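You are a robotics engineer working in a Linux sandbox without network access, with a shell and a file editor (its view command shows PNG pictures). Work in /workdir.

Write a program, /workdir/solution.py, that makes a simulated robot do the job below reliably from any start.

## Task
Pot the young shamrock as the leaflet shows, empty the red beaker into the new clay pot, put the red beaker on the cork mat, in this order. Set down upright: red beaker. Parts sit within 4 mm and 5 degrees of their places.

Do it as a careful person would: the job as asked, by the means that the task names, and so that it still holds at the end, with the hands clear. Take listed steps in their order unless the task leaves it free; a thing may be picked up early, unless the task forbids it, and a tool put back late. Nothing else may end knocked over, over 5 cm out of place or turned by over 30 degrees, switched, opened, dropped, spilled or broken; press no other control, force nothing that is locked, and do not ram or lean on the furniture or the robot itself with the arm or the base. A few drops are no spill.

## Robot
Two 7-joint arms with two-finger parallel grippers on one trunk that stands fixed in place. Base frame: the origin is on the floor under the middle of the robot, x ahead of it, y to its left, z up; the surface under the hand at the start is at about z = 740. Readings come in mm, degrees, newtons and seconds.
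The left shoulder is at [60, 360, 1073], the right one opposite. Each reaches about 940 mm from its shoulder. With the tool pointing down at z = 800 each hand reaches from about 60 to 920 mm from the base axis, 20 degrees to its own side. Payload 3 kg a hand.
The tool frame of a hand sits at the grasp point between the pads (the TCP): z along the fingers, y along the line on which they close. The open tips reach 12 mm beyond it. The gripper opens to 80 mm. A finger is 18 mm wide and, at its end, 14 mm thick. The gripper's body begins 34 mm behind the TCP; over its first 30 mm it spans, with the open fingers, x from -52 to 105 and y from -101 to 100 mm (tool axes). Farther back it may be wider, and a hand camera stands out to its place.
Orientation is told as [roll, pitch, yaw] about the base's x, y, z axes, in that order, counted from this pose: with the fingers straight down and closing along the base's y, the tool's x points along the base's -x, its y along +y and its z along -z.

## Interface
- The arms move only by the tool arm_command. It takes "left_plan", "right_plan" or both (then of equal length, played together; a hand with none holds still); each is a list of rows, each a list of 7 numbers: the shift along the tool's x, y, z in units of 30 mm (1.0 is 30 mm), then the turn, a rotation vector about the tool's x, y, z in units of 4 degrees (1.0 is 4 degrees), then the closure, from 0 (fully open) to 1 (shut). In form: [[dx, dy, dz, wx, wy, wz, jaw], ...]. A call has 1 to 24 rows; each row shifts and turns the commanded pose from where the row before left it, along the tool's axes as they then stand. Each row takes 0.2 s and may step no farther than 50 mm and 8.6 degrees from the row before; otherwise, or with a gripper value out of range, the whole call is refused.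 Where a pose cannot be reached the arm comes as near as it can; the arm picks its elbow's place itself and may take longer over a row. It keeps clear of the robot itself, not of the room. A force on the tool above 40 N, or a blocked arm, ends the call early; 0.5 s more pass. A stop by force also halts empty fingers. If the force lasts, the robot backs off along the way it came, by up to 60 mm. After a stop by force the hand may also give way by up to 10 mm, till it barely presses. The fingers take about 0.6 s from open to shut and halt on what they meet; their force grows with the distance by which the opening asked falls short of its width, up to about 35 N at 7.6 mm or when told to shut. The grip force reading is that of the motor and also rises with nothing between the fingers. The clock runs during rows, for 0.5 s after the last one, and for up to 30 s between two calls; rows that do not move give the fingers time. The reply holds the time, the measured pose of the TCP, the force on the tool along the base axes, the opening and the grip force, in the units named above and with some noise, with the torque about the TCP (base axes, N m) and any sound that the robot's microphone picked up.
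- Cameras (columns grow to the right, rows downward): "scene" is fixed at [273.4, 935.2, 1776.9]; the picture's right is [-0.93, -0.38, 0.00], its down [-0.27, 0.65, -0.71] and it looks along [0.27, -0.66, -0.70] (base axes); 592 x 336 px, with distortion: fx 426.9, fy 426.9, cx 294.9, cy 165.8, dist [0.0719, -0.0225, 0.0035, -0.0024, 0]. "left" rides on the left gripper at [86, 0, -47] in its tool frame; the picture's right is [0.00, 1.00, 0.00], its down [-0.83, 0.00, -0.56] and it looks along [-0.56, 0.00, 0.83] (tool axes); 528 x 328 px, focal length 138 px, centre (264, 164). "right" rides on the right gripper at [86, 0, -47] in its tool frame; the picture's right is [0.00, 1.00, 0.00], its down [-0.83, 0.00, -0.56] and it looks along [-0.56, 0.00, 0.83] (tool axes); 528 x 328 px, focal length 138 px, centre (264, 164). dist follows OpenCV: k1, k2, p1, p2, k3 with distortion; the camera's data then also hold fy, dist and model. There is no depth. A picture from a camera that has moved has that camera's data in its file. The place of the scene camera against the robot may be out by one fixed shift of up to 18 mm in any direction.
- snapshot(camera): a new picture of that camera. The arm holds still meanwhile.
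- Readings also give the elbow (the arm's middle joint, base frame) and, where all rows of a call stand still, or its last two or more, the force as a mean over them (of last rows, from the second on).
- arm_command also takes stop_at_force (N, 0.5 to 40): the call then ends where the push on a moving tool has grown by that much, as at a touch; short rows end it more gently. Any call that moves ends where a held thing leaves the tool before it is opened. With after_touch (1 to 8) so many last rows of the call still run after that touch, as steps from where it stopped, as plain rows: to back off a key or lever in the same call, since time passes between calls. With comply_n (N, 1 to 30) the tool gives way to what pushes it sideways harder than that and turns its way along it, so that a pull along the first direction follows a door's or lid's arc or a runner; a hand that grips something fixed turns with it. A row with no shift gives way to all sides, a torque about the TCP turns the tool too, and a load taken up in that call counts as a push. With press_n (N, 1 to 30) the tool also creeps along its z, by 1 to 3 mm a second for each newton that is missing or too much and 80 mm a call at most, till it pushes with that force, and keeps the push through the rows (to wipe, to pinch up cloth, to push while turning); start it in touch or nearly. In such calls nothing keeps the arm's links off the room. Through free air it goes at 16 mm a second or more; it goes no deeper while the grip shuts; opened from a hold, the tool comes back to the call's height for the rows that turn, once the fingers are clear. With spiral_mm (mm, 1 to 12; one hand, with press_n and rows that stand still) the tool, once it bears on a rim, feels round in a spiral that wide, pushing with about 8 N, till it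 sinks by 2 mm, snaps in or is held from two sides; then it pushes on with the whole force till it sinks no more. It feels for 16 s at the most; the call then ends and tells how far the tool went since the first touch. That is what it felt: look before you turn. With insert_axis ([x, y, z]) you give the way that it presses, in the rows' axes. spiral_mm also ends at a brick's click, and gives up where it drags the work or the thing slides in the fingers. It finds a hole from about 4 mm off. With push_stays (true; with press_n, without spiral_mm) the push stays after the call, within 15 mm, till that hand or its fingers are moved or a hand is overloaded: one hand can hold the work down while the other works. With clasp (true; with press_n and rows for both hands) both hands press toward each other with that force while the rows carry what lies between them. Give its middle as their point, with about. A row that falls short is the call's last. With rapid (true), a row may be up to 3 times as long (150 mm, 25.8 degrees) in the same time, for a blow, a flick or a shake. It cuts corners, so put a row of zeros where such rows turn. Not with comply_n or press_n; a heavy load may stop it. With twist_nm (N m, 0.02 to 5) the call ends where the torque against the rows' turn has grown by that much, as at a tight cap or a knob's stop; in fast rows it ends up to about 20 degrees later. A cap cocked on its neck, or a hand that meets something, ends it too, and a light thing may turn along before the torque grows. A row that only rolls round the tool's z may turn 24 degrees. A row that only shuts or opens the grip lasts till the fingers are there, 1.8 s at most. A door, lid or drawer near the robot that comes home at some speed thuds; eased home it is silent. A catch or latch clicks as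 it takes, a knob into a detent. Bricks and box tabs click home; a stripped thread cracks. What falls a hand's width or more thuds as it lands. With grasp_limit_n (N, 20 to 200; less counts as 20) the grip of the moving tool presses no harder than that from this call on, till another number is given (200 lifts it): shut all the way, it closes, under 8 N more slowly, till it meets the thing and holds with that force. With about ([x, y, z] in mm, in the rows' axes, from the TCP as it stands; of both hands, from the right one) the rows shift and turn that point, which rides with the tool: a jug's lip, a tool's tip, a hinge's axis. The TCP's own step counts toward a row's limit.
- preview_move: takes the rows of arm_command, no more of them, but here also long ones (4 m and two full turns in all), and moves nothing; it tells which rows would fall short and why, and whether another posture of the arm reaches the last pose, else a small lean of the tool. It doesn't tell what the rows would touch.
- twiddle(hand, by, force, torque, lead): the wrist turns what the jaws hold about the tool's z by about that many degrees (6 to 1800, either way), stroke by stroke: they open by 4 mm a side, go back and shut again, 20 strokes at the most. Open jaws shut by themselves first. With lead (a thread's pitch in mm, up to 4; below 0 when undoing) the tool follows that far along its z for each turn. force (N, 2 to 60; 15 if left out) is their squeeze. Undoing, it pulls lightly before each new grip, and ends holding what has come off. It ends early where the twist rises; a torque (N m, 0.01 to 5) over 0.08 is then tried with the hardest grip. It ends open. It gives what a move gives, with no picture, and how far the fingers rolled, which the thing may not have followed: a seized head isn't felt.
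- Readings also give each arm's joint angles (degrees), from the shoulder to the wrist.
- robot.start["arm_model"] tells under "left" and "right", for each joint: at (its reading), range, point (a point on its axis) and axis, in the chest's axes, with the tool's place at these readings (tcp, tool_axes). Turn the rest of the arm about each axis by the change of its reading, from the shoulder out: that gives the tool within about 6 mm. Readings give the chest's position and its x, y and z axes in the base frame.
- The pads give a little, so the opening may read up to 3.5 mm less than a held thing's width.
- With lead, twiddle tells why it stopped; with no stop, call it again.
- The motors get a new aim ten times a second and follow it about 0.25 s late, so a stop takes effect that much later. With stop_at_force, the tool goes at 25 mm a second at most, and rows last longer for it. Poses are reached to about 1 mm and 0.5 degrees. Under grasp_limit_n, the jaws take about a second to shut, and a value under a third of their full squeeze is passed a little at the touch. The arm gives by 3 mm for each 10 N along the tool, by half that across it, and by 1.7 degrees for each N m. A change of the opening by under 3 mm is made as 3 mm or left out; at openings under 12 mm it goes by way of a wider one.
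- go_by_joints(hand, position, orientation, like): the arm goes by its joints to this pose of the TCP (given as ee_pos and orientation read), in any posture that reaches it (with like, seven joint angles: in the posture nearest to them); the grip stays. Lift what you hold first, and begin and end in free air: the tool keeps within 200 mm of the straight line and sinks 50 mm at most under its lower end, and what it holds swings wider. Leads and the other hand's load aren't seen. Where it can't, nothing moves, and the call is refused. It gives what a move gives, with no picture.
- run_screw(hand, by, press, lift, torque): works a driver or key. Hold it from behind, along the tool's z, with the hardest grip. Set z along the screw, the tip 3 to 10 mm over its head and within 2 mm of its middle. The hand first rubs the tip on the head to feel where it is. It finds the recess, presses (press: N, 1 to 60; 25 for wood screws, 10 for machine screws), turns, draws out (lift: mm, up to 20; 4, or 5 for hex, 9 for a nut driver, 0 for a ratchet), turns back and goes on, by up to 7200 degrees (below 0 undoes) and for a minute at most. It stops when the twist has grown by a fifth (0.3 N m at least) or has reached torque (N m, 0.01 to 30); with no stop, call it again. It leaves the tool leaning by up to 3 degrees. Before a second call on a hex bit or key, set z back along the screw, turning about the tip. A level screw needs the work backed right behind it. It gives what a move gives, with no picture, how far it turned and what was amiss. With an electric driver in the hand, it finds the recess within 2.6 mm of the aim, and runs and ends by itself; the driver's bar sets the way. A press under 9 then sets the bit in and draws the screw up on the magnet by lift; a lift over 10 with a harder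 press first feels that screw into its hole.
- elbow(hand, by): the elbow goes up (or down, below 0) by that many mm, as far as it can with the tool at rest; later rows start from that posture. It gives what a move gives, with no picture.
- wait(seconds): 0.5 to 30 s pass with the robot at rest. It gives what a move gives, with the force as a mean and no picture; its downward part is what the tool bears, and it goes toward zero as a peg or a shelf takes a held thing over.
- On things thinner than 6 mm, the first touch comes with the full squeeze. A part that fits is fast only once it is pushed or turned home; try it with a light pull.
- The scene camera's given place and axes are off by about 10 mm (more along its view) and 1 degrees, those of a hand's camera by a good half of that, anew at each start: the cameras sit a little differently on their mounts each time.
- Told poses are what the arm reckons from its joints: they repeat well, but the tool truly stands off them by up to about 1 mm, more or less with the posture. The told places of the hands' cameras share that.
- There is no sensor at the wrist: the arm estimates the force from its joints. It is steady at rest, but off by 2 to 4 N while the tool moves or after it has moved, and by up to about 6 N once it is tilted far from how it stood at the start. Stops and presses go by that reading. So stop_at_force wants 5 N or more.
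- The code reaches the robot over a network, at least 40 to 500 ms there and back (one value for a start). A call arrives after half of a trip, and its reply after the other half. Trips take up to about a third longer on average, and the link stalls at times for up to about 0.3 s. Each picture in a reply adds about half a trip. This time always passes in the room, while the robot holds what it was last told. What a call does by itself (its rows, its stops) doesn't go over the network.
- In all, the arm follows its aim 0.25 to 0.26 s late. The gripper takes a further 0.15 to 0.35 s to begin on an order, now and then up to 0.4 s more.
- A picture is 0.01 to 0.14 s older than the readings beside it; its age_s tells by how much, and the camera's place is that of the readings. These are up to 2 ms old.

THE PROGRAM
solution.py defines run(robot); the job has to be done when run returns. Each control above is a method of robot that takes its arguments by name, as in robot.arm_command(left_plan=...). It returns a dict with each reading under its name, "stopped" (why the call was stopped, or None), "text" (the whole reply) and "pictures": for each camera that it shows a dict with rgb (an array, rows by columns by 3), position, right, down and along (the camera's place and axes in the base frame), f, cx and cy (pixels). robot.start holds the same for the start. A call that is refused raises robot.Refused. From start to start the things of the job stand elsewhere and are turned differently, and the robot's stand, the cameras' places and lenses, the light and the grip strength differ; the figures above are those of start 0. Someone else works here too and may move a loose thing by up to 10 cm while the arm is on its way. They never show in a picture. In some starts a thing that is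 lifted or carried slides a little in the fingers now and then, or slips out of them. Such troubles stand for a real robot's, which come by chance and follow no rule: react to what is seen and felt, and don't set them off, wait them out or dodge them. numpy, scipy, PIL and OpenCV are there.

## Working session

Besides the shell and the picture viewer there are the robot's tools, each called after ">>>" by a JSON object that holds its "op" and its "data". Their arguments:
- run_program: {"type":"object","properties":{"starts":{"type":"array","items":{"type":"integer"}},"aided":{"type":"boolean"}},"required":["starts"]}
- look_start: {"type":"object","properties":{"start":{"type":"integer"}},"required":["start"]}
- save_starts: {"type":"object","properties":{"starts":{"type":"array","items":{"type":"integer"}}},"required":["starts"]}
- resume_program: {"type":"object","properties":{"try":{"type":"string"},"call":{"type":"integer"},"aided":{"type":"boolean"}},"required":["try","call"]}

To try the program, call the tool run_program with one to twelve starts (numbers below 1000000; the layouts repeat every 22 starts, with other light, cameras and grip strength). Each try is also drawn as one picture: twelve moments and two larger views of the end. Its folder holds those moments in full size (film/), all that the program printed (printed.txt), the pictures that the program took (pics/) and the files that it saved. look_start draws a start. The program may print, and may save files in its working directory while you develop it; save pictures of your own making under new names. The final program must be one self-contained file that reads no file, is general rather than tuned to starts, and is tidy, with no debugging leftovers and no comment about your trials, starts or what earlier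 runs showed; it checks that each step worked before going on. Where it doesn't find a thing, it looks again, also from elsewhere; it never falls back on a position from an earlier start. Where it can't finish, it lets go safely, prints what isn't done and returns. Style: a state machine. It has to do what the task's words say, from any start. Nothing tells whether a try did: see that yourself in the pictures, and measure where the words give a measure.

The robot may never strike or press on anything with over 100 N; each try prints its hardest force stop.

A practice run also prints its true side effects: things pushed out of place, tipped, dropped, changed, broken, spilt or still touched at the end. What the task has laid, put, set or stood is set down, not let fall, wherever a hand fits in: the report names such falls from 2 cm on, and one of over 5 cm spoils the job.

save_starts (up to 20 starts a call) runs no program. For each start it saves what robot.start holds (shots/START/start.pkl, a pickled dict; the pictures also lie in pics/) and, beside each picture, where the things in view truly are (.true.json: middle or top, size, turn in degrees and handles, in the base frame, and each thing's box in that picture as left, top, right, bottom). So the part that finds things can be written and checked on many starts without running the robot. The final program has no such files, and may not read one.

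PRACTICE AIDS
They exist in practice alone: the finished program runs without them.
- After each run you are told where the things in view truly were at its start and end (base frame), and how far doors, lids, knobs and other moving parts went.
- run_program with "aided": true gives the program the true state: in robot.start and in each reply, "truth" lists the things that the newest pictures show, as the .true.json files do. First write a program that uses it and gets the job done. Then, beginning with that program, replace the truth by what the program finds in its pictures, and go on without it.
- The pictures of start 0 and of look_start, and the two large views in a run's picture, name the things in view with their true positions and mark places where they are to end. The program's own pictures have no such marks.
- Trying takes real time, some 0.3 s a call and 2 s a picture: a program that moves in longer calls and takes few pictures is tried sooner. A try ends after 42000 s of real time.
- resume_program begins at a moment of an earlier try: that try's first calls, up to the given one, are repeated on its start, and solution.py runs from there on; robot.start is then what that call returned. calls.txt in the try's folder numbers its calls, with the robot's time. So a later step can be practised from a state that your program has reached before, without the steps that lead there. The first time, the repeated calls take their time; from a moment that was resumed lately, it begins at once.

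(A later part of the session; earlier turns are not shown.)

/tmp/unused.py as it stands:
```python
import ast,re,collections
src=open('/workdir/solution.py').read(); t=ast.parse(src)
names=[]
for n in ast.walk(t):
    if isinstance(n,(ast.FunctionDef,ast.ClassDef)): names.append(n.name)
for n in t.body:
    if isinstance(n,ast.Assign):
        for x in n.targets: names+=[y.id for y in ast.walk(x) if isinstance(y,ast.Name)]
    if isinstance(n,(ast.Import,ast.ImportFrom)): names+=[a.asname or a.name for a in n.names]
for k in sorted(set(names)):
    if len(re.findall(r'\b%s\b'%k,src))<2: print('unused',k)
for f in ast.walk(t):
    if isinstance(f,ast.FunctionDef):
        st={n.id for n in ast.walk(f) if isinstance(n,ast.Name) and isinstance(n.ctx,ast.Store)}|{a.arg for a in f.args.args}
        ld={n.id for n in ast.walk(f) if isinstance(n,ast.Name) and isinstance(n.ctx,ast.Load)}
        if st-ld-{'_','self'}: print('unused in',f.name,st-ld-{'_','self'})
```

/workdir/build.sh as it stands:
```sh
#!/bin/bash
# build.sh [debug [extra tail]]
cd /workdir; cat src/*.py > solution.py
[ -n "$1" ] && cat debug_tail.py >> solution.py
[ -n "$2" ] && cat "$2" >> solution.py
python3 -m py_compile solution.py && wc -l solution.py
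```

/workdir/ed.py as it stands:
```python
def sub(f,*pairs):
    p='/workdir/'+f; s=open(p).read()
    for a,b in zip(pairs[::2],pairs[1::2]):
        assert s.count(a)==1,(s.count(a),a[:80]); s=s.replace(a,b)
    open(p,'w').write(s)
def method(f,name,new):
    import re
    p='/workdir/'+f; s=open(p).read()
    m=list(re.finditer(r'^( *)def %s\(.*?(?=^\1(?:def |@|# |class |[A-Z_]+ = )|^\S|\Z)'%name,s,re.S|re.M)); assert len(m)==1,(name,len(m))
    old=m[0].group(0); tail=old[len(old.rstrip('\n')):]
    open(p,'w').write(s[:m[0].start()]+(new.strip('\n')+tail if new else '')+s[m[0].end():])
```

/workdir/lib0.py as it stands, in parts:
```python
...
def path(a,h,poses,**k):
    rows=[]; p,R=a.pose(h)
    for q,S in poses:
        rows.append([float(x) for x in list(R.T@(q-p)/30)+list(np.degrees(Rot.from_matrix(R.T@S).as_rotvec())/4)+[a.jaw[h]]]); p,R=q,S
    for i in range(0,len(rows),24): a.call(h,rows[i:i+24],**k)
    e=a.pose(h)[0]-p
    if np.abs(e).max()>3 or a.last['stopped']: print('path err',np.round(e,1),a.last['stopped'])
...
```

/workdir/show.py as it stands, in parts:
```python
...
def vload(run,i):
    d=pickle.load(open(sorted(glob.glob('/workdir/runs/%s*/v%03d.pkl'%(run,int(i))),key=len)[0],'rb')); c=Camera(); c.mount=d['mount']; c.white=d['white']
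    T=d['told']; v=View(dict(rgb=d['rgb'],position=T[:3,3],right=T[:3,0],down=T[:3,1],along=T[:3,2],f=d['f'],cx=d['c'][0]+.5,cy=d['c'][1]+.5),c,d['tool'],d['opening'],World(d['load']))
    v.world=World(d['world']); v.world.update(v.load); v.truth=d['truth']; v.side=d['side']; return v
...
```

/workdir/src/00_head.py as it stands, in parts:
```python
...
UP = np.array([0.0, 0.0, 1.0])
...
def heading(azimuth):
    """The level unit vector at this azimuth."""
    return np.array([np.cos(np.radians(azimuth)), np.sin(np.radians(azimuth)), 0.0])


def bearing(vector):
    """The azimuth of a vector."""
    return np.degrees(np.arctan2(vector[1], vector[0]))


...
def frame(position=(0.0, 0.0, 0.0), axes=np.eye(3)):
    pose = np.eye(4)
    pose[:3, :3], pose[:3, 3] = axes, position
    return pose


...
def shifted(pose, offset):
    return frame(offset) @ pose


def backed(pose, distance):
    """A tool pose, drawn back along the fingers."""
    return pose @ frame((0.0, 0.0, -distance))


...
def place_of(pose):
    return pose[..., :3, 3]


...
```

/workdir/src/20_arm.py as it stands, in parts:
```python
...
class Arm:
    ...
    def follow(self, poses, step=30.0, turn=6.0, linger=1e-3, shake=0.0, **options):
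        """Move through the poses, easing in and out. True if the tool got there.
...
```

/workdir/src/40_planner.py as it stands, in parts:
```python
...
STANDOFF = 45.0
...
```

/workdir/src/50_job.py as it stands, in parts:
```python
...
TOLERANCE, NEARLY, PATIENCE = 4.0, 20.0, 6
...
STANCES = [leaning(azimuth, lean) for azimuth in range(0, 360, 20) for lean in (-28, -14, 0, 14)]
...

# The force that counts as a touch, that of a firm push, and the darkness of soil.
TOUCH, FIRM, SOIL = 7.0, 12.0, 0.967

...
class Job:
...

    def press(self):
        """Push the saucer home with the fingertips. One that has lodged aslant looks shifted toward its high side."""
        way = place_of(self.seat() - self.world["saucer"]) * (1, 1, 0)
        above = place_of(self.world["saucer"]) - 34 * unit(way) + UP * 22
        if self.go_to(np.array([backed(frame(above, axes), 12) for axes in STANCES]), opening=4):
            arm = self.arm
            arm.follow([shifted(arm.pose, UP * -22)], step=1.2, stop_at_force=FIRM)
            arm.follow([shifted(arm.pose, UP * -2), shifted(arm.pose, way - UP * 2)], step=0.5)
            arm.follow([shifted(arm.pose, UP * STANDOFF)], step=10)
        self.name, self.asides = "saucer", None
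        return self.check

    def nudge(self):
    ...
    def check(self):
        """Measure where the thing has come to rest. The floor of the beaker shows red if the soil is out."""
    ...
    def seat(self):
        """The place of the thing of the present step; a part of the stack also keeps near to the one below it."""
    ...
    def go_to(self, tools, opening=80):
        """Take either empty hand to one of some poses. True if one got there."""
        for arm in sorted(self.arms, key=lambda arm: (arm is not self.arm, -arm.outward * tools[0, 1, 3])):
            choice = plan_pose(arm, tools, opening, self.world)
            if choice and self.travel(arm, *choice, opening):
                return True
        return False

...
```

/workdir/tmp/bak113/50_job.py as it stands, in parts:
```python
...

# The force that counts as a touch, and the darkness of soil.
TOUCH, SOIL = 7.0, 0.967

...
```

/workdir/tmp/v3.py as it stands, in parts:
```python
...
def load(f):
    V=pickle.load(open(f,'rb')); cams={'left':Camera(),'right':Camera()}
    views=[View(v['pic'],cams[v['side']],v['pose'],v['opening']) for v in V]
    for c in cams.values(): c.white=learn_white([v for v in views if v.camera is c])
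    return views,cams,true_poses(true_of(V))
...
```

```bash
cd /workdir; cut -c1-220 runs/115_start324/log.txt
```

```text
 80.0 #0 survey sauce(2.4,-0.8,-4.9 t0/4) pote(0.5,0.2,-0.3) beake(1.4,0.2,-0.1) stane(2.8,-0.4,0.1 y-1) mate(1.2,-0.9,-0.5 y-0) shame(0.4,-0.2,0.0 y-1) bloce(0.8,-0.1,0.5) labee(0.8,-0.1,-0.3 y0) coire(0.7,-0.2,-1.0) dr
 80.0 #0 choose == saucer: PRESS (0s cpu)
 82.1 #1   F {} True [ 765.9  -88.8 1011.7] [2.5, -2.1, 0.9] TRUEMISS (-0.9,2.0) z743 tilt4 [788.0, -122.0, 750.0] lean 28
 85.8 #3   F {} True [ 835.5 -114.1  867.5] [1.3, -1.5, 3.5] TRUEMISS (-0.9,2.0) z743 tilt4 [788.0, -122.0, 750.0] lean 28
 90.1 #4   F {'step': 8, 'stop_at_force': 7.0} True [ 836.5 -112.9  779.4] [1.2, 0.3, 2.7] TRUEMISS (-0.9,2.0) z743 tilt4 [788.0, -122.0, 750.0] lean 28
 93.5 #5    STOP arm_command stopped in row 13 (right hand): the force on the tool changed by as much as was asked; the
 93.5 #5   F {'step': 1.2, 'stop_at_force': 12.0} False [ 836.4 -112.3  773.3] [1.6, -1.3, 2.0] TRUEMISS (-0.9,2.0) z743 tilt4 [788.0, -122.0, 750.0] lean 28
 96.1 #6   F {'step': 0.5} True [ 836.1 -113.4  773.2] [2.6, -0.5, 4.9] TRUEMISS (-0.9,2.0) z743 tilt4 [788.0, -122.0, 750.0] lean 28
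 98.2 #7   F {'step': 10} True [ 835.1 -113.6  815.5] [1.5, -0.7, 0.5] TRUEMISS (-0.9,2.0) z746 tilt0 [788.0, -122.0, 750.0] lean 28
 99.9 #8   F {'step': 45, 'turn': 8} True [767.  -89.3 879.5] [3.2, 0.2, 1.2] TRUEMISS (-0.9,2.0) z746 tilt0 [788.0, -122.0, 750.0] lean 28
 99.9 #9 confirm v1 stand True s1.00/238 e(1.0,0.1,0.1 y-0) 
 99.9 #9 examine v1 saucer True s1.00/216 e(0.9,-0.7,0.1) 
 99.9 #9 SEEN saucer 2.0 seen (-0.2,2.0) TRUEMISS (-0.9,2.0) z746 tilt0 yaw -96
 99.9 #9 choose == saucer: PRESS (0s cpu)
102.4 #10   F {} True [ 767.3  -89.9 1013.5] [1.4, -1.7, 0.3] TRUEMISS (-0.9,2.0) z746 tilt0 [788.0, -122.0, 750.0] lean 28
105.9 #12   F {} True [ 836.2 -119.6  868.2] [2.2, -1.4, 1.9] TRUEMISS (-0.9,2.0) z746 tilt0 [788.0, -122.0, 750.0] lean 28
110.4 #13   F {'step': 8, 'stop_at_force': 7.0} True [ 836.3 -119.8  778.2] [2.7, 0.3, 1.8] TRUEMISS (-0.9,2.0) z746 tilt0 [788.0, -122.0, 750.0] lean 28
114.4 #14    STOP arm_command stopped in row 17 (right hand): the force on the tool changed by as much as was asked; the
114.4 #14   F {'step': 1.2, 'stop_at_force': 12.0} False [ 836.3 -119.2  767.4] [1.8, -0.4, 2.5] TRUEMISS (-0.9,2.0) z746 tilt0 [788.0, -122.0, 750.0] lean 28
117.0 #15   F {'step': 0.5} True [ 834.8 -120.   767. ] [3.8, -0.5, 5.8] TRUEMISS (-0.9,2.0) z746 tilt0 [788.0, -122.0, 750.0] lean 28
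119.0 #16   F {'step': 10} True [ 834.  -119.8  809.8] [1.4, -0.3, 0.1] TRUEMISS (-0.9,2.0) z746 tilt0 [788.0, -122.0, 750.0] lean 28
121.5 #17   F {} True [ 833.9 -118.9 1011.4] [0.9, -0.4, -0.5] TRUEMISS (-0.9,2.0) z746 tilt0 [788.0, -122.0, 750.0] lean 28
125.7 #19   F {} True [779.3 -76.2 969.8] [2.0, -1.5, 1.6] TRUEMISS (-0.9,2.0) z746 tilt0 [788.0, -122.0, 750.0] lean 28
130.0 #20   F {'step': 8, 'stop_at_force': 7.0} True [780.3 -77.6 880. ] [2.4, -1.3, 3.2] TRUEMISS (-0.9,2.0) z746 tilt0 [788.0, -122.0, 750.0] lean 28
130.0 #21 confirm v2 stand True s1.00/237 e(0.9,0.1,0.1 y-0) 
130.0 #21 examine v2 saucer True s1.00/216 e(0.7,-0.7,0.1) 
130.0 #21 SEEN saucer 2.0 seen (-0.2,2.0) TRUEMISS (-0.9,2.0) z746 tilt0 yaw -96
132.3 #22   F {} True [ 779.7  -76.7 1012.9] [2.5, -0.3, 1.2] TRUEMISS (-0.9,2.0) z746 tilt0 [788.0, -122.0, 750.0] lean 28
135.5 #23 END todo ['pot', 'drainage disc', 'coir disc', 'shamrock', 'label', 'soil', 'soil', 'beaker'] [] sauc (-0.9,2.0) z746 tilt0 pot (-214.8,8.7) z740 tilt0 drai (-412.9,-249.4) z740 tilt0 coir (-387.6,7.6) z740 til
```

```bash
cd /workdir; python3 - <<'EOF'
import sys; sys.path.insert(0,'/workdir')
from ed import *
method('src/50_job.py','press','''    def press(self):
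        """Push the saucer home with the fingertips. One that has lodged aslant looks shifted toward its high side."""
        saucer = self.world["saucer"]
        above = place_of(saucer) + 34 * heading(bearing(place_of(saucer - self.seat()))) + UP * 22
        if self.go_to(np.array([backed(frame(above, axes), 12) for axes in STANCES]), opening=4):
            self.arm.follow([shifted(self.arm.pose, UP * -24)], step=1.5, stop_at_force=FIRM)
            self.arm.follow([shifted(self.arm.pose, UP * STANDOFF)], step=10)
        self.name, self.asides, self.tries["saucer"] = "saucer", None, PATIENCE
        return self.check
''')
sub('src/50_job.py','7.0, 12.0, 0.967','7.0, 20.0, 0.967')
EOF
./build.sh debug /tmp/t.py
```

```text
1885 solution.py
```

>>> {"op": "resume_program", "data": {"try": "113_start324", "call": 44, "aided": true}}

```text
start 324: the program ran to its end; ended at 103 s after 10 calls; force stops 0; side effects: none; picture: runs/116_start324/film.png
truly, at the start (base frame, mm): wooden pot stand middle [788.0, -122.0, 750.0], turned -96.0 degrees; yellow name label middle [641.0, -301.0, 769.0], turned -118.0 degrees; glazed saucer middle [627.0, 153.0, 753.0], turned 59.0 degrees; new clay pot middle [835.0, 89.0, 783.0], turned -17.0 degrees; drainage disc middle [599.0, 313.0, 746.0], turned -96.0 degrees; coir disc middle [852.0, 261.0, 747.0], turned -57.0 degrees; young shamrock middle [611.0, -178.0, 763.0], turned -173.0 degrees; red beaker middle [862.0, -295.0, 810.0], turned -178.0 degrees; cork mat top [736.0, -460.0, 745.0], turned -151.0 degrees; second young leaf tuft middle [615.0, -205.0, 834.0], turned to 0.0 degrees (shut -45.0, open 60.0); first young leaf tuft middle [584.0, -189.0, 830.0], turned to 0.0 degrees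 (shut -45.0, open 60.0); third young leaf tuft middle [637.0, -182.0, 838.0], turned to 0.0 degrees (shut -45.0, open 60.0); fifth young leaf tuft middle [593.0, -157.0, 834.0], turned to 0.0 degrees (shut -45.0, open 60.0); fourth young leaf tuft middle [625.0, -155.0, 836.0], turned to 0.0 degrees (shut -45.0, open 60.0)
truly, at the end (base frame, mm): wooden pot stand middle [788.0, -122.0, 750.0], turned -96.0 degrees; yellow name label middle [641.0, -301.0, 769.0], turned -118.0 degrees; glazed saucer middle [806.0, -123.0, 764.0], turned 38.0 degrees; new clay pot middle [835.0, 89.0, 783.0], turned -17.0 degrees; drainage disc middle [599.0, 313.0, 746.0], turned -96.0 degrees; coir disc middle [852.0, 261.0, 747.0], turned -57.0 degrees; young shamrock middle [611.0, -178.0, 763.0], turned -173.0 degrees; red beaker middle [862.0, -295.0, 810.0], turned -178.0 degrees; cork mat top [736.0, -460.0, 745.0], turned -151.0 degrees; second young leaf tuft middle [615.0, -205.0, 834.0], turned to 0.0 degrees (shut -45.0, open 60.0); first young leaf tuft middle [584.0, -189.0, 830.0], turned to 0.0 degrees (shut -45.0, open 60.0)
truly, parts that move: second young leaf tuft turns from -45 (shut) to 60 (open) degrees: 0 at the start, 0 to 0 on the way, 0 at the end; first young leaf tuft turns from -45 (shut) to 60 (open) degrees: 0 at the start, 0 to 0 on the way, 0 at the end; third young leaf tuft turns from -45 (shut) to 60 (open) degrees: 0 at the start, 0 to 0 on the way, 0 at the end; fifth young leaf tuft turns from -45 (shut) to 60 (open) degrees: 0 at the start, 0 to 0 on the way, 0 at the end; fourth young leaf tuft turns from -45 (shut) to 60 (open) degrees: 0 at the start, 0 to 0 on the way, 0 at the end
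pot: not done
drainage disc: not done
coir disc: not done
shamrock: not done
label: not done
soil: not done
beaker: not done
```

```bash
cd /workdir; cut -c1-220 runs/116_start324/log.txt | tail -12
```

```text
 82.1 #1   F {} True [ 765.9  -88.8 1011.7] [2.5, -2.1, 0.9] TRUEMISS (-0.9,2.0) z743 tilt4 [788.0, -122.0, 750.0] lean 28
 85.8 #3   F {} True [ 836.5 -113.2  867.6] [0.9, -0.5, 2.6] TRUEMISS (-0.9,2.0) z743 tilt4 [788.0, -122.0, 750.0] lean 28
 90.1 #4   F {'step': 8, 'stop_at_force': 7.0} True [ 836.1 -113.1  779.2] [0.8, 0.7, 1.9] TRUEMISS (-0.9,2.0) z743 tilt4 [788.0, -122.0, 750.0] lean 28
 93.7 #5    STOP arm_command stopped in row 14 (right hand): the force on the tool changed by as much as was asked; the
 93.7 #5   F {'step': 1.5, 'stop_at_force': 20.0} False [ 836.1 -112.7  773.2] [0.7, -0.6, 3.9] TRUEMISS (-0.9,2.0) z743 tilt4 [788.0, -122.0, 750.0] lean 28
 95.7 #6   F {'step': 10} True [ 836.  -112.8  817.1] [0.7, 0.2, 0.1] TRUEMISS (-0.9,2.0) z743 tilt4 [788.0, -122.0, 750.0] lean 28
 97.4 #7   F {'step': 45, 'turn': 8} True [767.1 -90.  880.7] [2.6, -0.1, 1.7] TRUEMISS (-0.9,2.0) z743 tilt4 [788.0, -122.0, 750.0] lean 28
 97.4 #8 confirm v1 stand True s1.00/240 e(1.1,-0.1,0.1 y-0) 
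 97.4 #8 examine v1 saucer True s1.00/219 e(2.3,-0.9,-4.9 t0/4) 
 97.4 #8 SEEN saucer 3.3 seen (-0.4,3.2) TRUEMISS (-0.9,2.0) z743 tilt4 yaw -96
 99.9 #9   F {} True [ 767.3  -90.9 1012.8] [2.3, -0.4, 2.0] TRUEMISS (-0.9,2.0) z743 tilt4 [788.0, -122.0, 750.0] lean 28
102.8 #10 END todo ['pot', 'drainage disc', 'coir disc', 'shamrock', 'label', 'soil', 'soil', 'beaker'] [] sauc (-0.9,2.0) z743 tilt4 pot (-214.8,8.7) z740 tilt0 drai (-412.9,-249.4) z740 tilt0 coir (-387.6,7.6) z740 til
```

```bash
cd /workdir; python3 - <<'EOF'
import sys; sys.path.insert(0,'/workdir')
from ed import *
sub('src/50_job.py','''            self.arm.follow([shifted(self.arm.pose, UP * -24)], step=1.5, stop_at_force=FIRM)
''','''            self.arm.follow([shifted(self.arm.pose, UP * -24)], step=1.5, stop_at_force=TOUCH)
            self.arm.follow([shifted(self.arm.pose, UP * -8)], step=0.7)
''','''# The force that counts as a touch, that of a firm push, and the darkness of soil.
TOUCH, FIRM, SOIL = 7.0, 20.0, 0.967''','''# The force that counts as a touch, and the darkness of soil.
TOUCH, SOIL = 7.0, 0.967''')
EOF
cat >> /tmp/t.py <<'EOF'
    pr=job.press
    def press():
        pr(); job.check(); pr(); return job.check
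    job.press=press
EOF
./build.sh debug /tmp/t.py
```

```text
1890 solution.py
```

>>> {"op": "resume_program", "data": {"try": "113_start324", "call": 44, "aided": true}}

```text
start 324: the program ran to its end; ended at 142 s after 26 calls; force stops 0; side effects: none; picture: runs/117_start324/film.png
truly, at the start (base frame, mm): wooden pot stand middle [788.0, -122.0, 750.0], turned -96.0 degrees; yellow name label middle [641.0, -301.0, 769.0], turned -118.0 degrees; glazed saucer middle [627.0, 153.0, 753.0], turned 59.0 degrees; new clay pot middle [835.0, 89.0, 783.0], turned -17.0 degrees; drainage disc middle [599.0, 313.0, 746.0], turned -96.0 degrees; coir disc middle [852.0, 261.0, 747.0], turned -57.0 degrees; young shamrock middle [611.0, -178.0, 763.0], turned -173.0 degrees; red beaker middle [862.0, -295.0, 810.0], turned -178.0 degrees; cork mat top [736.0, -460.0, 745.0], turned -151.0 degrees; second young leaf tuft middle [615.0, -205.0, 834.0], turned to 0.0 degrees (shut -45.0, open 60.0); first young leaf tuft middle [584.0, -189.0, 830.0], turned to 0.0 degrees (shut -45.0, open 60.0); third young leaf tuft middle [637.0, -182.0, 838.0], turned to 0.0 degrees (shut -45.0, open 60.0); fifth young leaf tuft middle [593.0, -157.0, 834.0], turned to 0.0 degrees (shut -45.0, open 60.0); fourth young leaf tuft middle [625.0, -155.0, 836.0], turned to 0.0 degrees (shut -45.0, open 60.0)
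truly, at the end (base frame, mm): wooden pot stand middle [788.0, -122.0, 750.0], turned -96.0 degrees; yellow name label middle [641.0, -301.0, 769.0], turned -118.0 degrees; glazed saucer middle [806.0, -123.0, 764.0], turned 38.0 degrees; new clay pot middle [835.0, 89.0, 783.0], turned -17.0 degrees; drainage disc middle [599.0, 313.0, 746.0], turned -96.0 degrees; coir disc middle [852.0, 261.0, 747.0], turned -57.0 degrees; young shamrock middle [611.0, -178.0, 763.0], turned -173.0 degrees; red beaker middle [862.0, -295.0, 810.0], turned -178.0 degrees; cork mat top [736.0, -460.0, 745.0], turned -151.0 degrees; second young leaf tuft middle [615.0, -205.0, 834.0], turned to 0.0 degrees (shut -45.0, open 60.0); first young leaf tuft middle [584.0, -189.0, 830.0], turned to 0.0 degrees (shut -45.0, open 60.0)
truly, parts that move: second young leaf tuft turns from -45 (shut) to 60 (open) degrees: 0 at the start, 0 to 0 on the way, 0 at the end; first young leaf tuft turns from -45 (shut) to 60 (open) degrees: 0 at the start, 0 to 0 on the way, 0 at the end; third young leaf tuft turns from -45 (shut) to 60 (open) degrees: 0 at the start, 0 to 0 on the way, 0 at the end; fifth young leaf tuft turns from -45 (shut) to 60 (open) degrees: 0 at the start, 0 to 0 on the way, 0 at the end; fourth young leaf tuft turns from -45 (shut) to 60 (open) degrees: 0 at the start, 0 to 0 on the way, 0 at the end
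pot: not done
drainage disc: not done
coir disc: not done
shamrock: not done
label: not done
soil: not done
beaker: not done
```

```bash
cd /workdir; cut -c1-200 runs/117_start324/log.txt | grep -E "1.5|0.7|SEEN|STOP|10}"
```

```text
 85.6 #3   F {} True [ 835.7 -112.6  868.4] [0.7, -1.2, 2.3] TRUEMISS (-0.9,2.0) z743 tilt4 [788.0, -122.0, 750.0] lean 28
 92.5 #5    STOP arm_command stopped in row 9 (right hand): the force on the tool changed by as much as was asked; the 
 92.5 #5   F {'step': 1.5, 'stop_at_force': 7.0} False [ 835.8 -113.   773.3] [0.9, -0.9, 2.5] TRUEMISS (-0.9,2.0) z743 tilt4 [788.0, -122.0, 750.0] lean 28
 95.9 #6   F {'step': 0.7} False [ 836.6 -112.9  773. ] [-1.9, -1.4, 14.5] TRUEMISS (-0.9,2.0) z743 tilt4 [788.0, -122.0, 750.0] lean 28
 98.0 #7   F {'step': 10} False [ 836.8 -113.4  810. ] [1.0, -0.2, -0.8] TRUEMISS (-0.9,2.0) z743 tilt4 [788.0, -122.0, 750.0] lean 28
103.4 #10   F {} True [767.4 -89.8 969.8] [2.5, -0.7, 3.0] TRUEMISS (-0.9,2.0) z743 tilt4 [788.0, -122.0, 750.0] lean 28
118.2 #16   F {'step': 8, 'stop_at_force': 7.0} True [ 838.1 -120.3  778.2] [0.6, -0.7, 3.8] TRUEMISS (-0.9,2.0) z743 tilt4 [788.0, -122.0, 750.0] lean 28
120.5 #17    STOP arm_command stopped in row 9 (right hand): the force on the tool changed by as much as was asked; the 
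120.5 #17   F {'step': 1.5, 'stop_at_force': 7.0} False [ 838.4 -119.8  773.7] [1.2, -1.8, 2.7] TRUEMISS (-0.9,2.0) z743 tilt4 [788.0, -122.0, 750.0] lean 28
123.9 #18   F {'step': 0.7} False [ 838.5 -119.6  773.4] [-3.1, -3.6, 14.9] TRUEMISS (-0.9,2.0) z744 tilt4 [788.0, -122.0, 750.0] lean 28
126.0 #19   F {'step': 10} False [ 838.5 -120.3  810.6] [2.4, -0.8, 0.0] TRUEMISS (-0.9,2.0) z743 tilt4 [788.0, -122.0, 750.0] lean 28
135.6 #23   F {'step': 8, 'stop_at_force': 7.0} True [781.8 -77.  880.4] [1.5, 0.2, 1.7] TRUEMISS (-0.9,2.0) z743 tilt4 [788.0, -122.0, 750.0] lean 28
135.6 #24 confirm v2 stand True s1.00/237 e(0.8,-0.0,0.1 y-0) 
135.6 #24 examine v2 saucer True s1.00/220 e(2.2,-0.9,-4.9 t0/4) 
135.6 #24 SEEN saucer 3.5 seen (-0.3,3.5) TRUEMISS (-0.9,2.0) z743 tilt4 yaw -96
138.1 #25   F {} True [ 781.5  -77.4 1012.4] [2.8, 0.0, 0.2] TRUEMISS (-0.9,2.0) z743 tilt4 [788.0, -122.0, 750.0] lean 28
```

```bash
cd /workdir; python3 - <<'EOF'
from show import *
v=vload('113_start324',16); print(np.round(place_of(v.tool)-place_of(v.load['saucer']),1), bearing(place_of(v.tool)-place_of(v.load['saucer'])))
EOF
grep -nE "SEEN pot|set_down|REL pot" runs/113_start324/log.txt | head -24 | cut -c1-130; grep -n "saucer" runs/113_start324/log.txt | sed -n '14,30p' | cut -c1-120;  python3 show.py cols=1 k=2 113_start324 17 >/dev/null
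```

```text
[-42.6  52.6  23.5] 128.98657958093418
12: 76.2 #42 set_down -> check goal z762 TRUEMISS (-0.9,2.0) z743 tilt4 
29:108.0 #63 set_down -> carry goal z752 TRUEMISS (0.1,2.1) z774 tilt1 
34:116.0 #68 set_down -> carry goal z752 TRUEMISS (1.1,2.2) z773 tilt1 
39:122.8 #73 set_down -> carry goal z752 TRUEMISS (2.3,0.3) z771 tilt3 
46:135.6 #81 REL pot g0 o6.0 t3 0.9 5.2 5.8 > 0.2 3.3 4.8
47:135.6 #81 set_down -> check goal z752 TRUEMISS (2.0,3.3) z751 tilt4 
50:138.8 #83 SEEN pot 3.5 seen (2.3,2.3) TRUEMISS (2.0,3.3) z751 tilt4 yaw -96
56:157.1 #92 SEEN pot 3.0 seen (1.9,1.9) TRUEMISS (2.0,3.3) z751 tilt4 yaw -96
62:167.5 #99 SEEN pot 3.0 seen (2.1,1.7) TRUEMISS (2.0,3.3) z751 tilt4 yaw -96
73:186.2 #114 set_down -> carry goal z752 TRUEMISS (0.3,0.1) z775 tilt1 
78:193.4 #119 set_down -> carry goal z752 TRUEMISS (-1.7,-0.1) z775 tilt1 
83:200.2 #124 set_down -> carry goal z752 TRUEMISS (-0.7,0.0) z779 tilt1 
88:206.9 #129 set_down -> carry goal z752 TRUEMISS (-0.7,0.0) z776 tilt1 
93:214.0 #134 set_down -> carry goal z752 TRUEMISS (-0.8,1.0) z775 tilt1 
98:220.7 #139 set_down -> carry goal z752 TRUEMISS (0.3,0.1) z777 tilt1 
103:229.6 #145 REL pot g1 o6.9 t1 -0.3 0.2 7.8 > 0.3 1.0 4.8
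104:229.6 #145 set_down -> check goal z752 TRUEMISS (-0.6,-1.0) z751 tilt4 
107:232.9 #147 SEEN pot 2.9 seen (0.0,-2.3) TRUEMISS (-0.6,-1.0) z751 tilt4 yaw -96
118:252.1 #162 set_down -> carry goal z752 TRUEMISS (0.2,1.1) z778 tilt0 
123:259.1 #167 set_down -> carry goal z752 TRUEMISS (0.2,1.1) z778 tilt0 
128:265.9 #172 set_down -> carry goal z752 TRUEMISS (-1.8,0.9) z777 tilt1 
133:272.7 #177 set_down -> carry goal z752 TRUEMISS (1.3,0.2) z776 tilt1 
138:279.9 #182 set_down -> carry goal z752 TRUEMISS (-0.7,0.0) z776 tilt0 
143:286.8 #187 set_down -> carry goal z752 TRUEMISS (0.3,0.1) z776 tilt1 
76:187.5 #116 confirm v40 saucer True s0.79/124 e(-0.3,-0.3,-4.9 t0/4) 
81:194.7 #121 confirm v41 saucer True s0.89/124 e(-0.4,-0.6,-4.9 t0/4) 
86:201.4 #126 confirm v42 saucer True s0.84/121 e(-0.3,-0.8,-4.9 t0/4) 
91:208.3 #131 confirm v43 saucer True s0.88/121 e(-0.2,-0.5,-4.9 t0/4) 
96:215.3 #136 confirm v44 saucer True s0.89/122 e(-0.2,-0.6,-4.9 t0/4) 
101:222.0 #141 confirm v45 saucer True s0.88/121 e(-0.5,-0.5,-4.9 t0/4) 
116:246.5 #159 confirm v51 saucer True s0.88/124 e(-0.3,-0.5,-4.9 t0/4) 
121:253.4 #164 confirm v52 saucer True s0.85/122 e(-0.6,-0.4,-4.9 t0/4) 
126:260.4 #169 confirm v53 saucer True s0.89/122 e(-0.8,-0.3,-4.9 t0/4) 
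131:267.1 #174 confirm v54 saucer True s0.88/119 e(-0.4,-0.4,-4.9 t0/4) 
136:274.0 #179 confirm v55 saucer True s0.89/120 e(-0.4,-0.6,-4.9 t0/4) 
141:281.1 #184 confirm v56 saucer True s0.88/119 e(-0.5,-0.4,-4.9 t0/4) 
146:288.2 #189 confirm v57 saucer True s0.88/120 e(-0.2,-0.3,-4.9 t0/4) 
162:312.8 #207 confirm v63 saucer True s0.89/120 e(-0.7,-0.5,-4.9 t0/4) 
167:319.8 #212 confirm v64 saucer True s0.91/120 e(-0.9,-0.8,-4.9 t0/4) 
172:326.7 #217 confirm v65 saucer True s0.90/117 e(-0.6,-0.5,-4.9 t0/4) 
177:333.6 #222 confirm v66 saucer True s0.91/116 e(-0.6,-0.8,-4.9 t0/4) 
```

View /workdir/tmp/a.png

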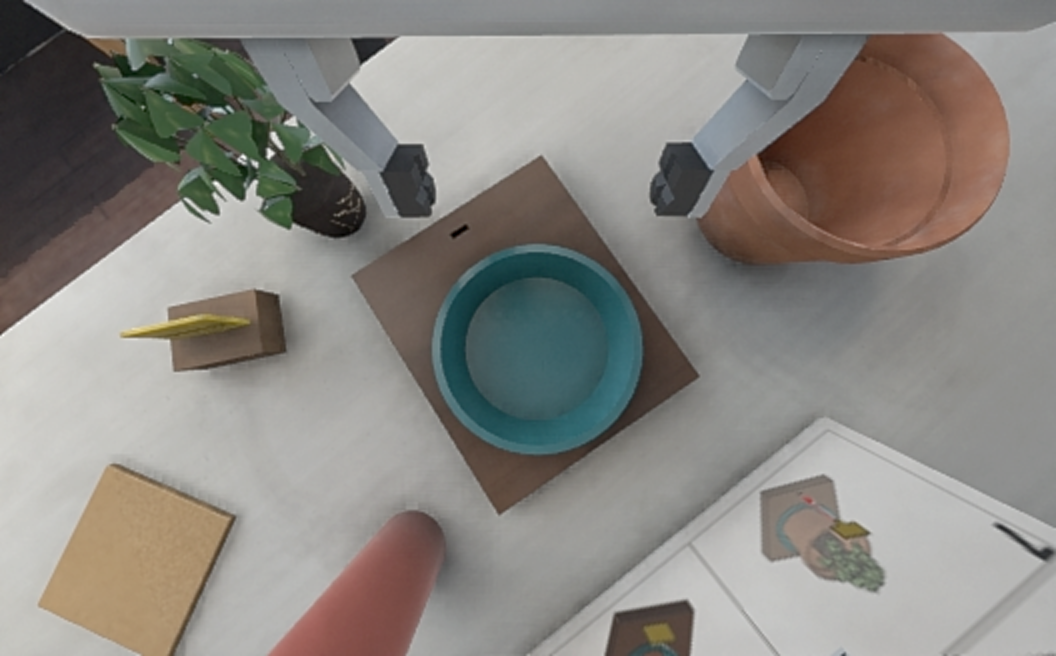

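```bash
cd /workdir; python3 - <<'EOF'
import sys; sys.path.insert(0,'/workdir')
from ed import *
sub('src/50_job.py','''UP * -8)], step=0.7)''','''UP * -10)], step=0.7, shake=4.0)''')
EOF
./build.sh debug /tmp/t.py
```

```text
1890 solution.py
```

>>> {"op": "resume_program", "data": {"try": "113_start324", "call": 44, "aided": true}}

```text
start 324: the program ran to its end; ended at 143 s after 26 calls; force stops 0; side effects: none; picture: runs/118_start324/film.png
truly, at the start (base frame, mm): wooden pot stand middle [788.0, -122.0, 750.0], turned -96.0 degrees; yellow name label middle [641.0, -301.0, 769.0], turned -118.0 degrees; glazed saucer middle [627.0, 153.0, 753.0], turned 59.0 degrees; new clay pot middle [835.0, 89.0, 783.0], turned -17.0 degrees; drainage disc middle [599.0, 313.0, 746.0], turned -96.0 degrees; coir disc middle [852.0, 261.0, 747.0], turned -57.0 degrees; young shamrock middle [611.0, -178.0, 763.0], turned -173.0 degrees; red beaker middle [862.0, -295.0, 810.0], turned -178.0 degrees; cork mat top [736.0, -460.0, 745.0], turned -151.0 degrees; second young leaf tuft middle [615.0, -205.0, 834.0], turned to 0.0 degrees (shut -45.0, open 60.0); first young leaf tuft middle [584.0, -189.0, 830.0], turned to 0.0 degrees (shut -45.0, open 60.0); third young leaf tuft middle [637.0, -182.0, 838.0], turned to 0.0 degrees (shut -45.0, open 60.0); fifth young leaf tuft middle [593.0, -157.0, 834.0], turned to 0.0 degrees (shut -45.0, open 60.0); fourth young leaf tuft middle [625.0, -155.0, 836.0], turned to 0.0 degrees (shut -45.0, open 60.0)
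truly, at the end (base frame, mm): wooden pot stand middle [788.0, -122.0, 750.0], turned -96.0 degrees; yellow name label middle [641.0, -301.0, 769.0], turned -118.0 degrees; glazed saucer middle [805.0, -123.0, 759.0], turned 38.0 degrees; new clay pot middle [835.0, 89.0, 783.0], turned -17.0 degrees; drainage disc middle [599.0, 313.0, 746.0], turned -96.0 degrees; coir disc middle [852.0, 261.0, 747.0], turned -57.0 degrees; young shamrock middle [611.0, -178.0, 763.0], turned -173.0 degrees; red beaker middle [862.0, -295.0, 810.0], turned -178.0 degrees; cork mat top [736.0, -460.0, 745.0], turned -151.0 degrees; second young leaf tuft middle [615.0, -205.0, 834.0], turned to 0.0 degrees (shut -45.0, open 60.0); first young leaf tuft middle [584.0, -189.0, 830.0], turned to 0.0 degrees (shut -45.0, open 60.0)
truly, parts that move: second young leaf tuft turns from -45 (shut) to 60 (open) degrees: 0 at the start, 0 to 0 on the way, 0 at the end; first young leaf tuft turns from -45 (shut) to 60 (open) degrees: 0 at the start, 0 to 0 on the way, 0 at the end; third young leaf tuft turns from -45 (shut) to 60 (open) degrees: 0 at the start, 0 to 0 on the way, 0 at the end; fifth young leaf tuft turns from -45 (shut) to 60 (open) degrees: 0 at the start, 0 to 0 on the way, 0 at the end; fourth young leaf tuft turns from -45 (shut) to 60 (open) degrees: 0 at the start, 0 to 0 on the way, 0 at the end
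pot: not done
drainage disc: not done
coir disc: not done
shamrock: not done
label: not done
soil: not done
beaker: not done
```

```bash
cd /workdir; cut -c1-200 runs/118_start324/log.txt | grep -E "': 1.5|': 0.7|SEEN|STOP|10}"
```

```text
 92.5 #5    STOP arm_command stopped in row 9 (right hand): the force on the tool changed by as much as was asked; the 
 92.5 #5   F {'step': 1.5, 'stop_at_force': 7.0} False [ 835.8 -113.   773.3] [0.9, -0.9, 2.5] TRUEMISS (-0.9,2.0) z743 tilt4 [788.0, -122.0, 750.0] lean 28
 96.3 #6   F {'step': 0.7, 'shake': 4.0} True [ 836.8 -113.2  767.1] [-1.7, -2.8, 9.7] TRUEMISS (-0.8,1.0) z746 tilt0 [788.0, -122.0, 750.0] lean 28
 98.4 #7   F {'step': 10} True [ 836.8 -113.1  808.4] [2.5, -0.1, 1.0] TRUEMISS (-0.8,1.0) z746 tilt0 [788.0, -122.0, 750.0] lean 28
121.5 #17    STOP arm_command stopped in row 13 (right hand): the force on the tool changed by as much as was asked; the
121.5 #17   F {'step': 1.5, 'stop_at_force': 7.0} False [ 834.7 -110.8  767. ] [2.0, -1.0, 2.4] TRUEMISS (-0.8,1.0) z746 tilt0 [788.0, -122.0, 750.0] lean 28
125.4 #18   F {'step': 0.7, 'shake': 4.0} False [ 835.5 -111.3  767.2] [-0.8, -3.1, 16.9] TRUEMISS (-0.8,1.0) z746 tilt0 [788.0, -122.0, 750.0] lean 28
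127.4 #19   F {'step': 10} False [ 834.8 -111.6  802.1] [1.5, 0.2, 0.1] TRUEMISS (-0.8,1.0) z746 tilt0 [788.0, -122.0, 750.0] lean 28
137.1 #24 SEEN saucer 1.4 seen (-0.9,1.1) TRUEMISS (-0.8,1.0) z746 tilt0 yaw -96
```

```bash
cd /workdir; python3 - <<'EOF'
import sys; sys.path.insert(0,'/workdir')
from ed import *
sub('src/50_job.py','''        self.name, self.asides, self.tries["saucer"] = "saucer", None, PATIENCE
''','''        self.name, self.asides = "saucer", None
        self.tries["saucer"] += PATIENCE // 2
''','''"""Push the saucer home with the fingertips. One that has lodged aslant looks shifted toward its high side."""''','''"""Jiggle the saucer home with the fingertips. One that is wedged aslant looks shifted toward its high side."""''')
EOF
grep -B3 -A1 "== soil" runs/113_start327/log.txt | head -6 | cut -c1-150
```

```text
540.4 #297 confirm v86 stand True s1.00/138 e(0.1,0.3,0.1 y-0) 
540.4 #297 examine v86 label True s1.00/55 e(0.2,-0.3,-0.3 y-0) 
540.4 #297 SEEN label 0.2 seen (0.2,-0.1) TRUEMISS (0.0,0.4) z747 tilt0 yaw -2
540.4 #297 choose == soil: beaker left grip0 cost7  (8s cpu)
564.1 #304 confirm v87 beaker True s0.98/147 e(-0.7,-1.0,-0.1) 
--
```

```bash
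cd /workdir; ./build.sh; python3 /tmp/unused.py; awk 'length>120' solution.py; ./build.sh debug
```

```text
1741 solution.py
unused in search {'score'}
1857 solution.py
```

>>> {"op": "run_program", "data": {"starts": [327,330,331,332], "aided": true}}

```text
start 327: the program ran to its end; ended at 928 s after 477 calls; force stops 0; side effects: none; picture: runs/119_start327/film.png
truly, at the start (base frame, mm): wooden pot stand middle [766.0, 30.0, 750.0], turned -2.0 degrees; yellow name label middle [616.0, -68.0, 769.0], turned -73.0 degrees; glazed saucer middle [581.0, 285.0, 753.0], turned -114.0 degrees; new clay pot middle [802.0, 271.0, 783.0], turned -66.0 degrees; drainage disc middle [566.0, 469.0, 746.0], turned 144.0 degrees; coir disc middle [919.0, 421.0, 747.0], turned 4.0 degrees; young shamrock middle [877.0, -241.0, 763.0], turned 70.0 degrees; red beaker middle [754.0, -204.0, 810.0], turned -40.0 degrees; cork mat top [777.0, -384.0, 745.0], turned -10.0 degrees; second young leaf tuft middle [851.0, -232.0, 834.0], turned to 0.0 degrees (shut -45.0, open 60.0); third young leaf tuft middle [861.0, -262.0, 838.0], turned to 0.0 degrees (shut -45.0, open 60.0); first young leaf tuft middle [879.0, -212.0, 830.0], turned to 0.0 degrees (shut -45.0, open 60.0); fourth young leaf tuft middle [891.0, -263.0, 836.0], turned to 0.0 degrees (shut -45.0, open 60.0)
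truly, at the end (base frame, mm): wooden pot stand middle [766.0, 30.0, 750.0], turned -2.0 degrees; yellow name label middle [763.0, -57.0, 769.0], turned -2.0 degrees; glazed saucer middle [766.0, 46.0, 759.0], turned -146.0 degrees; new clay pot middle [767.0, 47.0, 795.0], turned -83.0 degrees; young shamrock middle [767.0, 46.0, 807.0], turned 102.0 degrees; red beaker middle [779.0, -384.0, 816.0], turned -34.0 degrees; cork mat top [778.0, -383.0, 745.0], turned -10.0 degrees
truly, parts that move: second young leaf tuft turns from -45 (shut) to 60 (open) degrees: 0 at the start, -21.4 to 0 on the way, -0.3 at the end; third young leaf tuft turns from -45 (shut) to 60 (open) degrees: 0 at the start, -0.7 to 1 on the way, -0.6 at the end; first young leaf tuft turns from -45 (shut) to 60 (open) degrees: 0 at the start, -0.2 to 0 on the way, -0.2 at the end; fourth young leaf tuft turns from -45 (shut) to 60 (open) degrees: 0 at the start, -12.9 to 0 on the way, -0.5 at the end; fifth young leaf tuft turns from -45 (shut) to 60 (open) degrees: 0 at the start, -0.1 to 0 on the way, -0.1 at the end

start 330: the program ran to its end; ended at 818 s after 394 calls; force stops 0; side effects: none; picture: runs/119_start330/film.png
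truly, at the start (base frame, mm): wooden pot stand middle [799.0, -62.0, 750.0], turned -110.0 degrees; yellow name label middle [611.0, -185.0, 769.0], turned -66.0 degrees; glazed saucer middle [638.0, 170.0, 753.0], turned -9.0 degrees; new clay pot middle [815.0, 155.0, 783.0], turned -90.0 degrees; drainage disc middle [842.0, 308.0, 746.0], turned -101.0 degrees; coir disc middle [613.0, 445.0, 747.0], turned 102.0 degrees; young shamrock middle [736.0, -260.0, 763.0], turned -36.0 degrees; red beaker middle [878.0, -312.0, 810.0], turned -62.0 degrees; cork mat top [658.0, -388.0, 745.0], turned 8.0 degrees; fourth young leaf tuft middle [711.0, -268.0, 836.0], turned to 0.0 degrees (shut -45.0, open 60.0); fifth young leaf tuft middle [735.0, -287.0, 834.0], turned to 0.0 degrees (shut -45.0, open 60.0); third young leaf tuft middle [720.0, -239.0, 838.0], turned to 0.0 degrees (shut -45.0, open 60.0); second young leaf tuft middle [752.0, -237.0, 834.0], turned to 0.0 degrees (shut -45.0, open 60.0); first young leaf tuft middle [764.0, -270.0, 830.0], turned to 0.0 degrees (shut -45.0, open 60.0); cork mat middle [658.0, -388.0, 743.0], turned 8.0 degrees; little label block middle [611.0, -185.0, 750.0], turned -66.0 degrees
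truly, at the end (base frame, mm): wooden pot stand middle [800.0, -61.0, 750.0], turned -136.0 degrees; yellow name label middle [738.0, 2.0, 769.0], turned -135.0 degrees; glazed saucer middle [810.0, -72.0, 759.0], turned -21.0 degrees; new clay pot middle [811.0, -72.0, 795.0], turned -88.0 degrees; young shamrock middle [810.0, -71.0, 807.0], turned 127.0 degrees; red beaker middle [660.0, -389.0, 816.0], turned -100.0 degrees; cork mat top [658.0, -388.0, 745.0], turned 8.0 degrees; cork mat middle [658.0, -388.0, 743.0], turned 8.0 degrees
truly, parts that move: fourth young leaf tuft turns from -45 (shut) to 60 (open) degrees: 0 at the start, -12.7 to 0 on the way, -0.2 at the end; fifth young leaf tuft turns from -45 (shut) to 60 (open) degrees: 0 at the start, -28.9 to 0 on the way, -0.7 at the end; third young leaf tuft turns from -45 (shut) to 60 (open) degrees: 0 at the start, -0.4 to 0 on the way, -0.1 at the end; second young leaf tuft turns from -45 (shut) to 60 (open) degrees: 0 at the start, -20.5 to 0 on the way, -0.6 at the end; first young leaf tuft turns from -45 (shut) to 60 (open) degrees: 0 at the start, -3.7 to 0 on the way, -0.7 at the end

start 331: the program ran to its end; ended at 576 s after 303 calls; force stops 0; side effects: none; picture: runs/119_start331/film.png
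truly, at the start (base frame, mm): wooden pot stand middle [815.0, -55.0, 750.0], turned -97.0 degrees; yellow name label middle [632.0, -222.0, 769.0], turned -104.0 degrees; glazed saucer middle [592.0, 110.0, 753.0], turned 177.0 degrees; new clay pot middle [826.0, 201.0, 783.0], turned -81.0 degrees; drainage disc middle [592.0, 293.0, 746.0], turned -47.0 degrees; coir disc middle [780.0, 340.0, 747.0], turned 86.0 degrees; young shamrock middle [804.0, -223.0, 763.0], turned 8.0 degrees; red beaker middle [842.0, -348.0, 810.0], turned -130.0 degrees; cork mat top [652.0, -360.0, 745.0], turned 30.0 degrees; fourth young leaf tuft middle [792.0, -246.0, 836.0], turned to 0.0 degrees (shut -45.0, open 60.0); third young leaf tuft middle [779.0, -219.0, 838.0], turned to 0.0 degrees (shut -45.0, open 60.0); cork mat middle [652.0, -360.0, 743.0], turned 30.0 degrees; little label block middle [632.0, -222.0, 750.0], turned -104.0 degrees; fifth young leaf tuft middle [823.0, -243.0, 834.0], turned to 0.0 degrees (shut -45.0, open 60.0); second young leaf tuft middle [800.0, -195.0, 834.0], turned to 0.0 degrees (shut -45.0, open 60.0); first young leaf tuft middle [831.0, -211.0, 830.0], turned to 0.0 degrees (shut -45.0, open 60.0)
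truly, at the end (base frame, mm): wooden pot stand middle [790.0, -70.0, 750.0], turned -97.0 degrees; yellow name label middle [703.0, -58.0, 769.0], turned -98.0 degrees; glazed saucer middle [806.0, -72.0, 759.0], turned 171.0 degrees; new clay pot middle [804.0, -72.0, 795.0], turned -106.0 degrees; young shamrock middle [804.0, -71.0, 807.0], turned 25.0 degrees; red beaker middle [653.0, -359.0, 816.0], turned -145.0 degrees; cork mat top [652.0, -360.0, 745.0], turned 30.0 degrees
truly, parts that move: fourth young leaf tuft turns from -45 (shut) to 60 (open) degrees: 0 at the start, -11.2 to 0 on the way, -0.6 at the end; third young leaf tuft turns from -45 (shut) to 60 (open) degrees: 0 at the start, 0 to 0.1 on the way, 0 at the end; fifth young leaf tuft turns from -45 (shut) to 60 (open) degrees: 0 at the start, 0 to 0 on the way, 0 at the end; second young leaf tuft turns from -45 (shut) to 60 (open) degrees: 0 at the start, -21.8 to 0 on the way, -0.5 at the end; first young leaf tuft turns from -45 (shut) to 60 (open) degrees: 0 at the start, -0.5 to 0.6 on the way, -0.5 at the end

start 332: the program ran to its end; ended at 481 s after 238 calls; force stops 0; side effects: none; picture: runs/119_start332/film.png
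truly, at the start (base frame, mm): wooden pot stand middle [787.0, 32.0, 750.0], turned 7.0 degrees; yellow name label middle [623.0, -75.0, 769.0], turned -109.0 degrees; glazed saucer middle [629.0, 288.0, 753.0], turned 36.0 degrees; new clay pot middle [857.0, 389.0, 783.0], turned 113.0 degrees; drainage disc middle [569.0, 468.0, 746.0], turned 135.0 degrees; coir disc middle [691.0, 504.0, 747.0], turned -70.0 degrees; young shamrock middle [805.0, -151.0, 763.0], turned 12.0 degrees; red beaker middle [783.0, -391.0, 810.0], turned 35.0 degrees; cork mat top [647.0, -246.0, 745.0], turned -43.0 degrees; third young leaf tuft middle [780.0, -150.0, 838.0], turned to 0.0 degrees (shut -45.0, open 60.0); fourth young leaf tuft middle [794.0, -176.0, 836.0], turned to 0.0 degrees (shut -45.0, open 60.0); second young leaf tuft middle [799.0, -124.0, 834.0], turned to 0.0 degrees (shut -45.0, open 60.0); little label block middle [623.0, -75.0, 750.0], turned -109.0 degrees; cork mat middle [647.0, -246.0, 743.0], turned -43.0 degrees; fifth young leaf tuft middle [825.0, -170.0, 834.0], turned to 0.0 degrees (shut -45.0, open 60.0); first young leaf tuft middle [831.0, -138.0, 830.0], turned to 0.0 degrees (shut -45.0, open 60.0)
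truly, at the end (base frame, mm): wooden pot stand middle [787.0, 32.0, 750.0], turned 7.0 degrees; yellow name label middle [798.0, -55.0, 769.0], turned 6.0 degrees; glazed saucer middle [785.0, 47.0, 759.0], turned 46.0 degrees; new clay pot middle [787.0, 47.0, 795.0], turned 106.0 degrees; coir disc middle [787.0, 46.0, 777.0], turned -103.0 degrees; young shamrock middle [786.0, 48.0, 807.0], turned 23.0 degrees; red beaker middle [648.0, -246.0, 816.0], turned 82.0 degrees; cork mat top [647.0, -246.0, 745.0], turned -43.0 degrees
truly, parts that move: third young leaf tuft turns from -45 (shut) to 60 (open) degrees: 0 at the start, -0.3 to 0 on the way, -0.2 at the end; fourth young leaf tuft turns from -45 (shut) to 60 (open) degrees: 0 at the start, -11.3 to 0 on the way, -0.6 at the end; second young leaf tuft turns from -45 (shut) to 60 (open) degrees: 0 at the start, -21.5 to 0 on the way, -0.7 at the end; fifth young leaf tuft turns from -45 (shut) to 60 (open) degrees: 0 at the start, 0 to 0 on the way, -0 at the end; first young leaf tuft turns from -45 (shut) to 60 (open) degrees: 0 at the start, 0 to 0.3 on the way, 0.3 at the end
```

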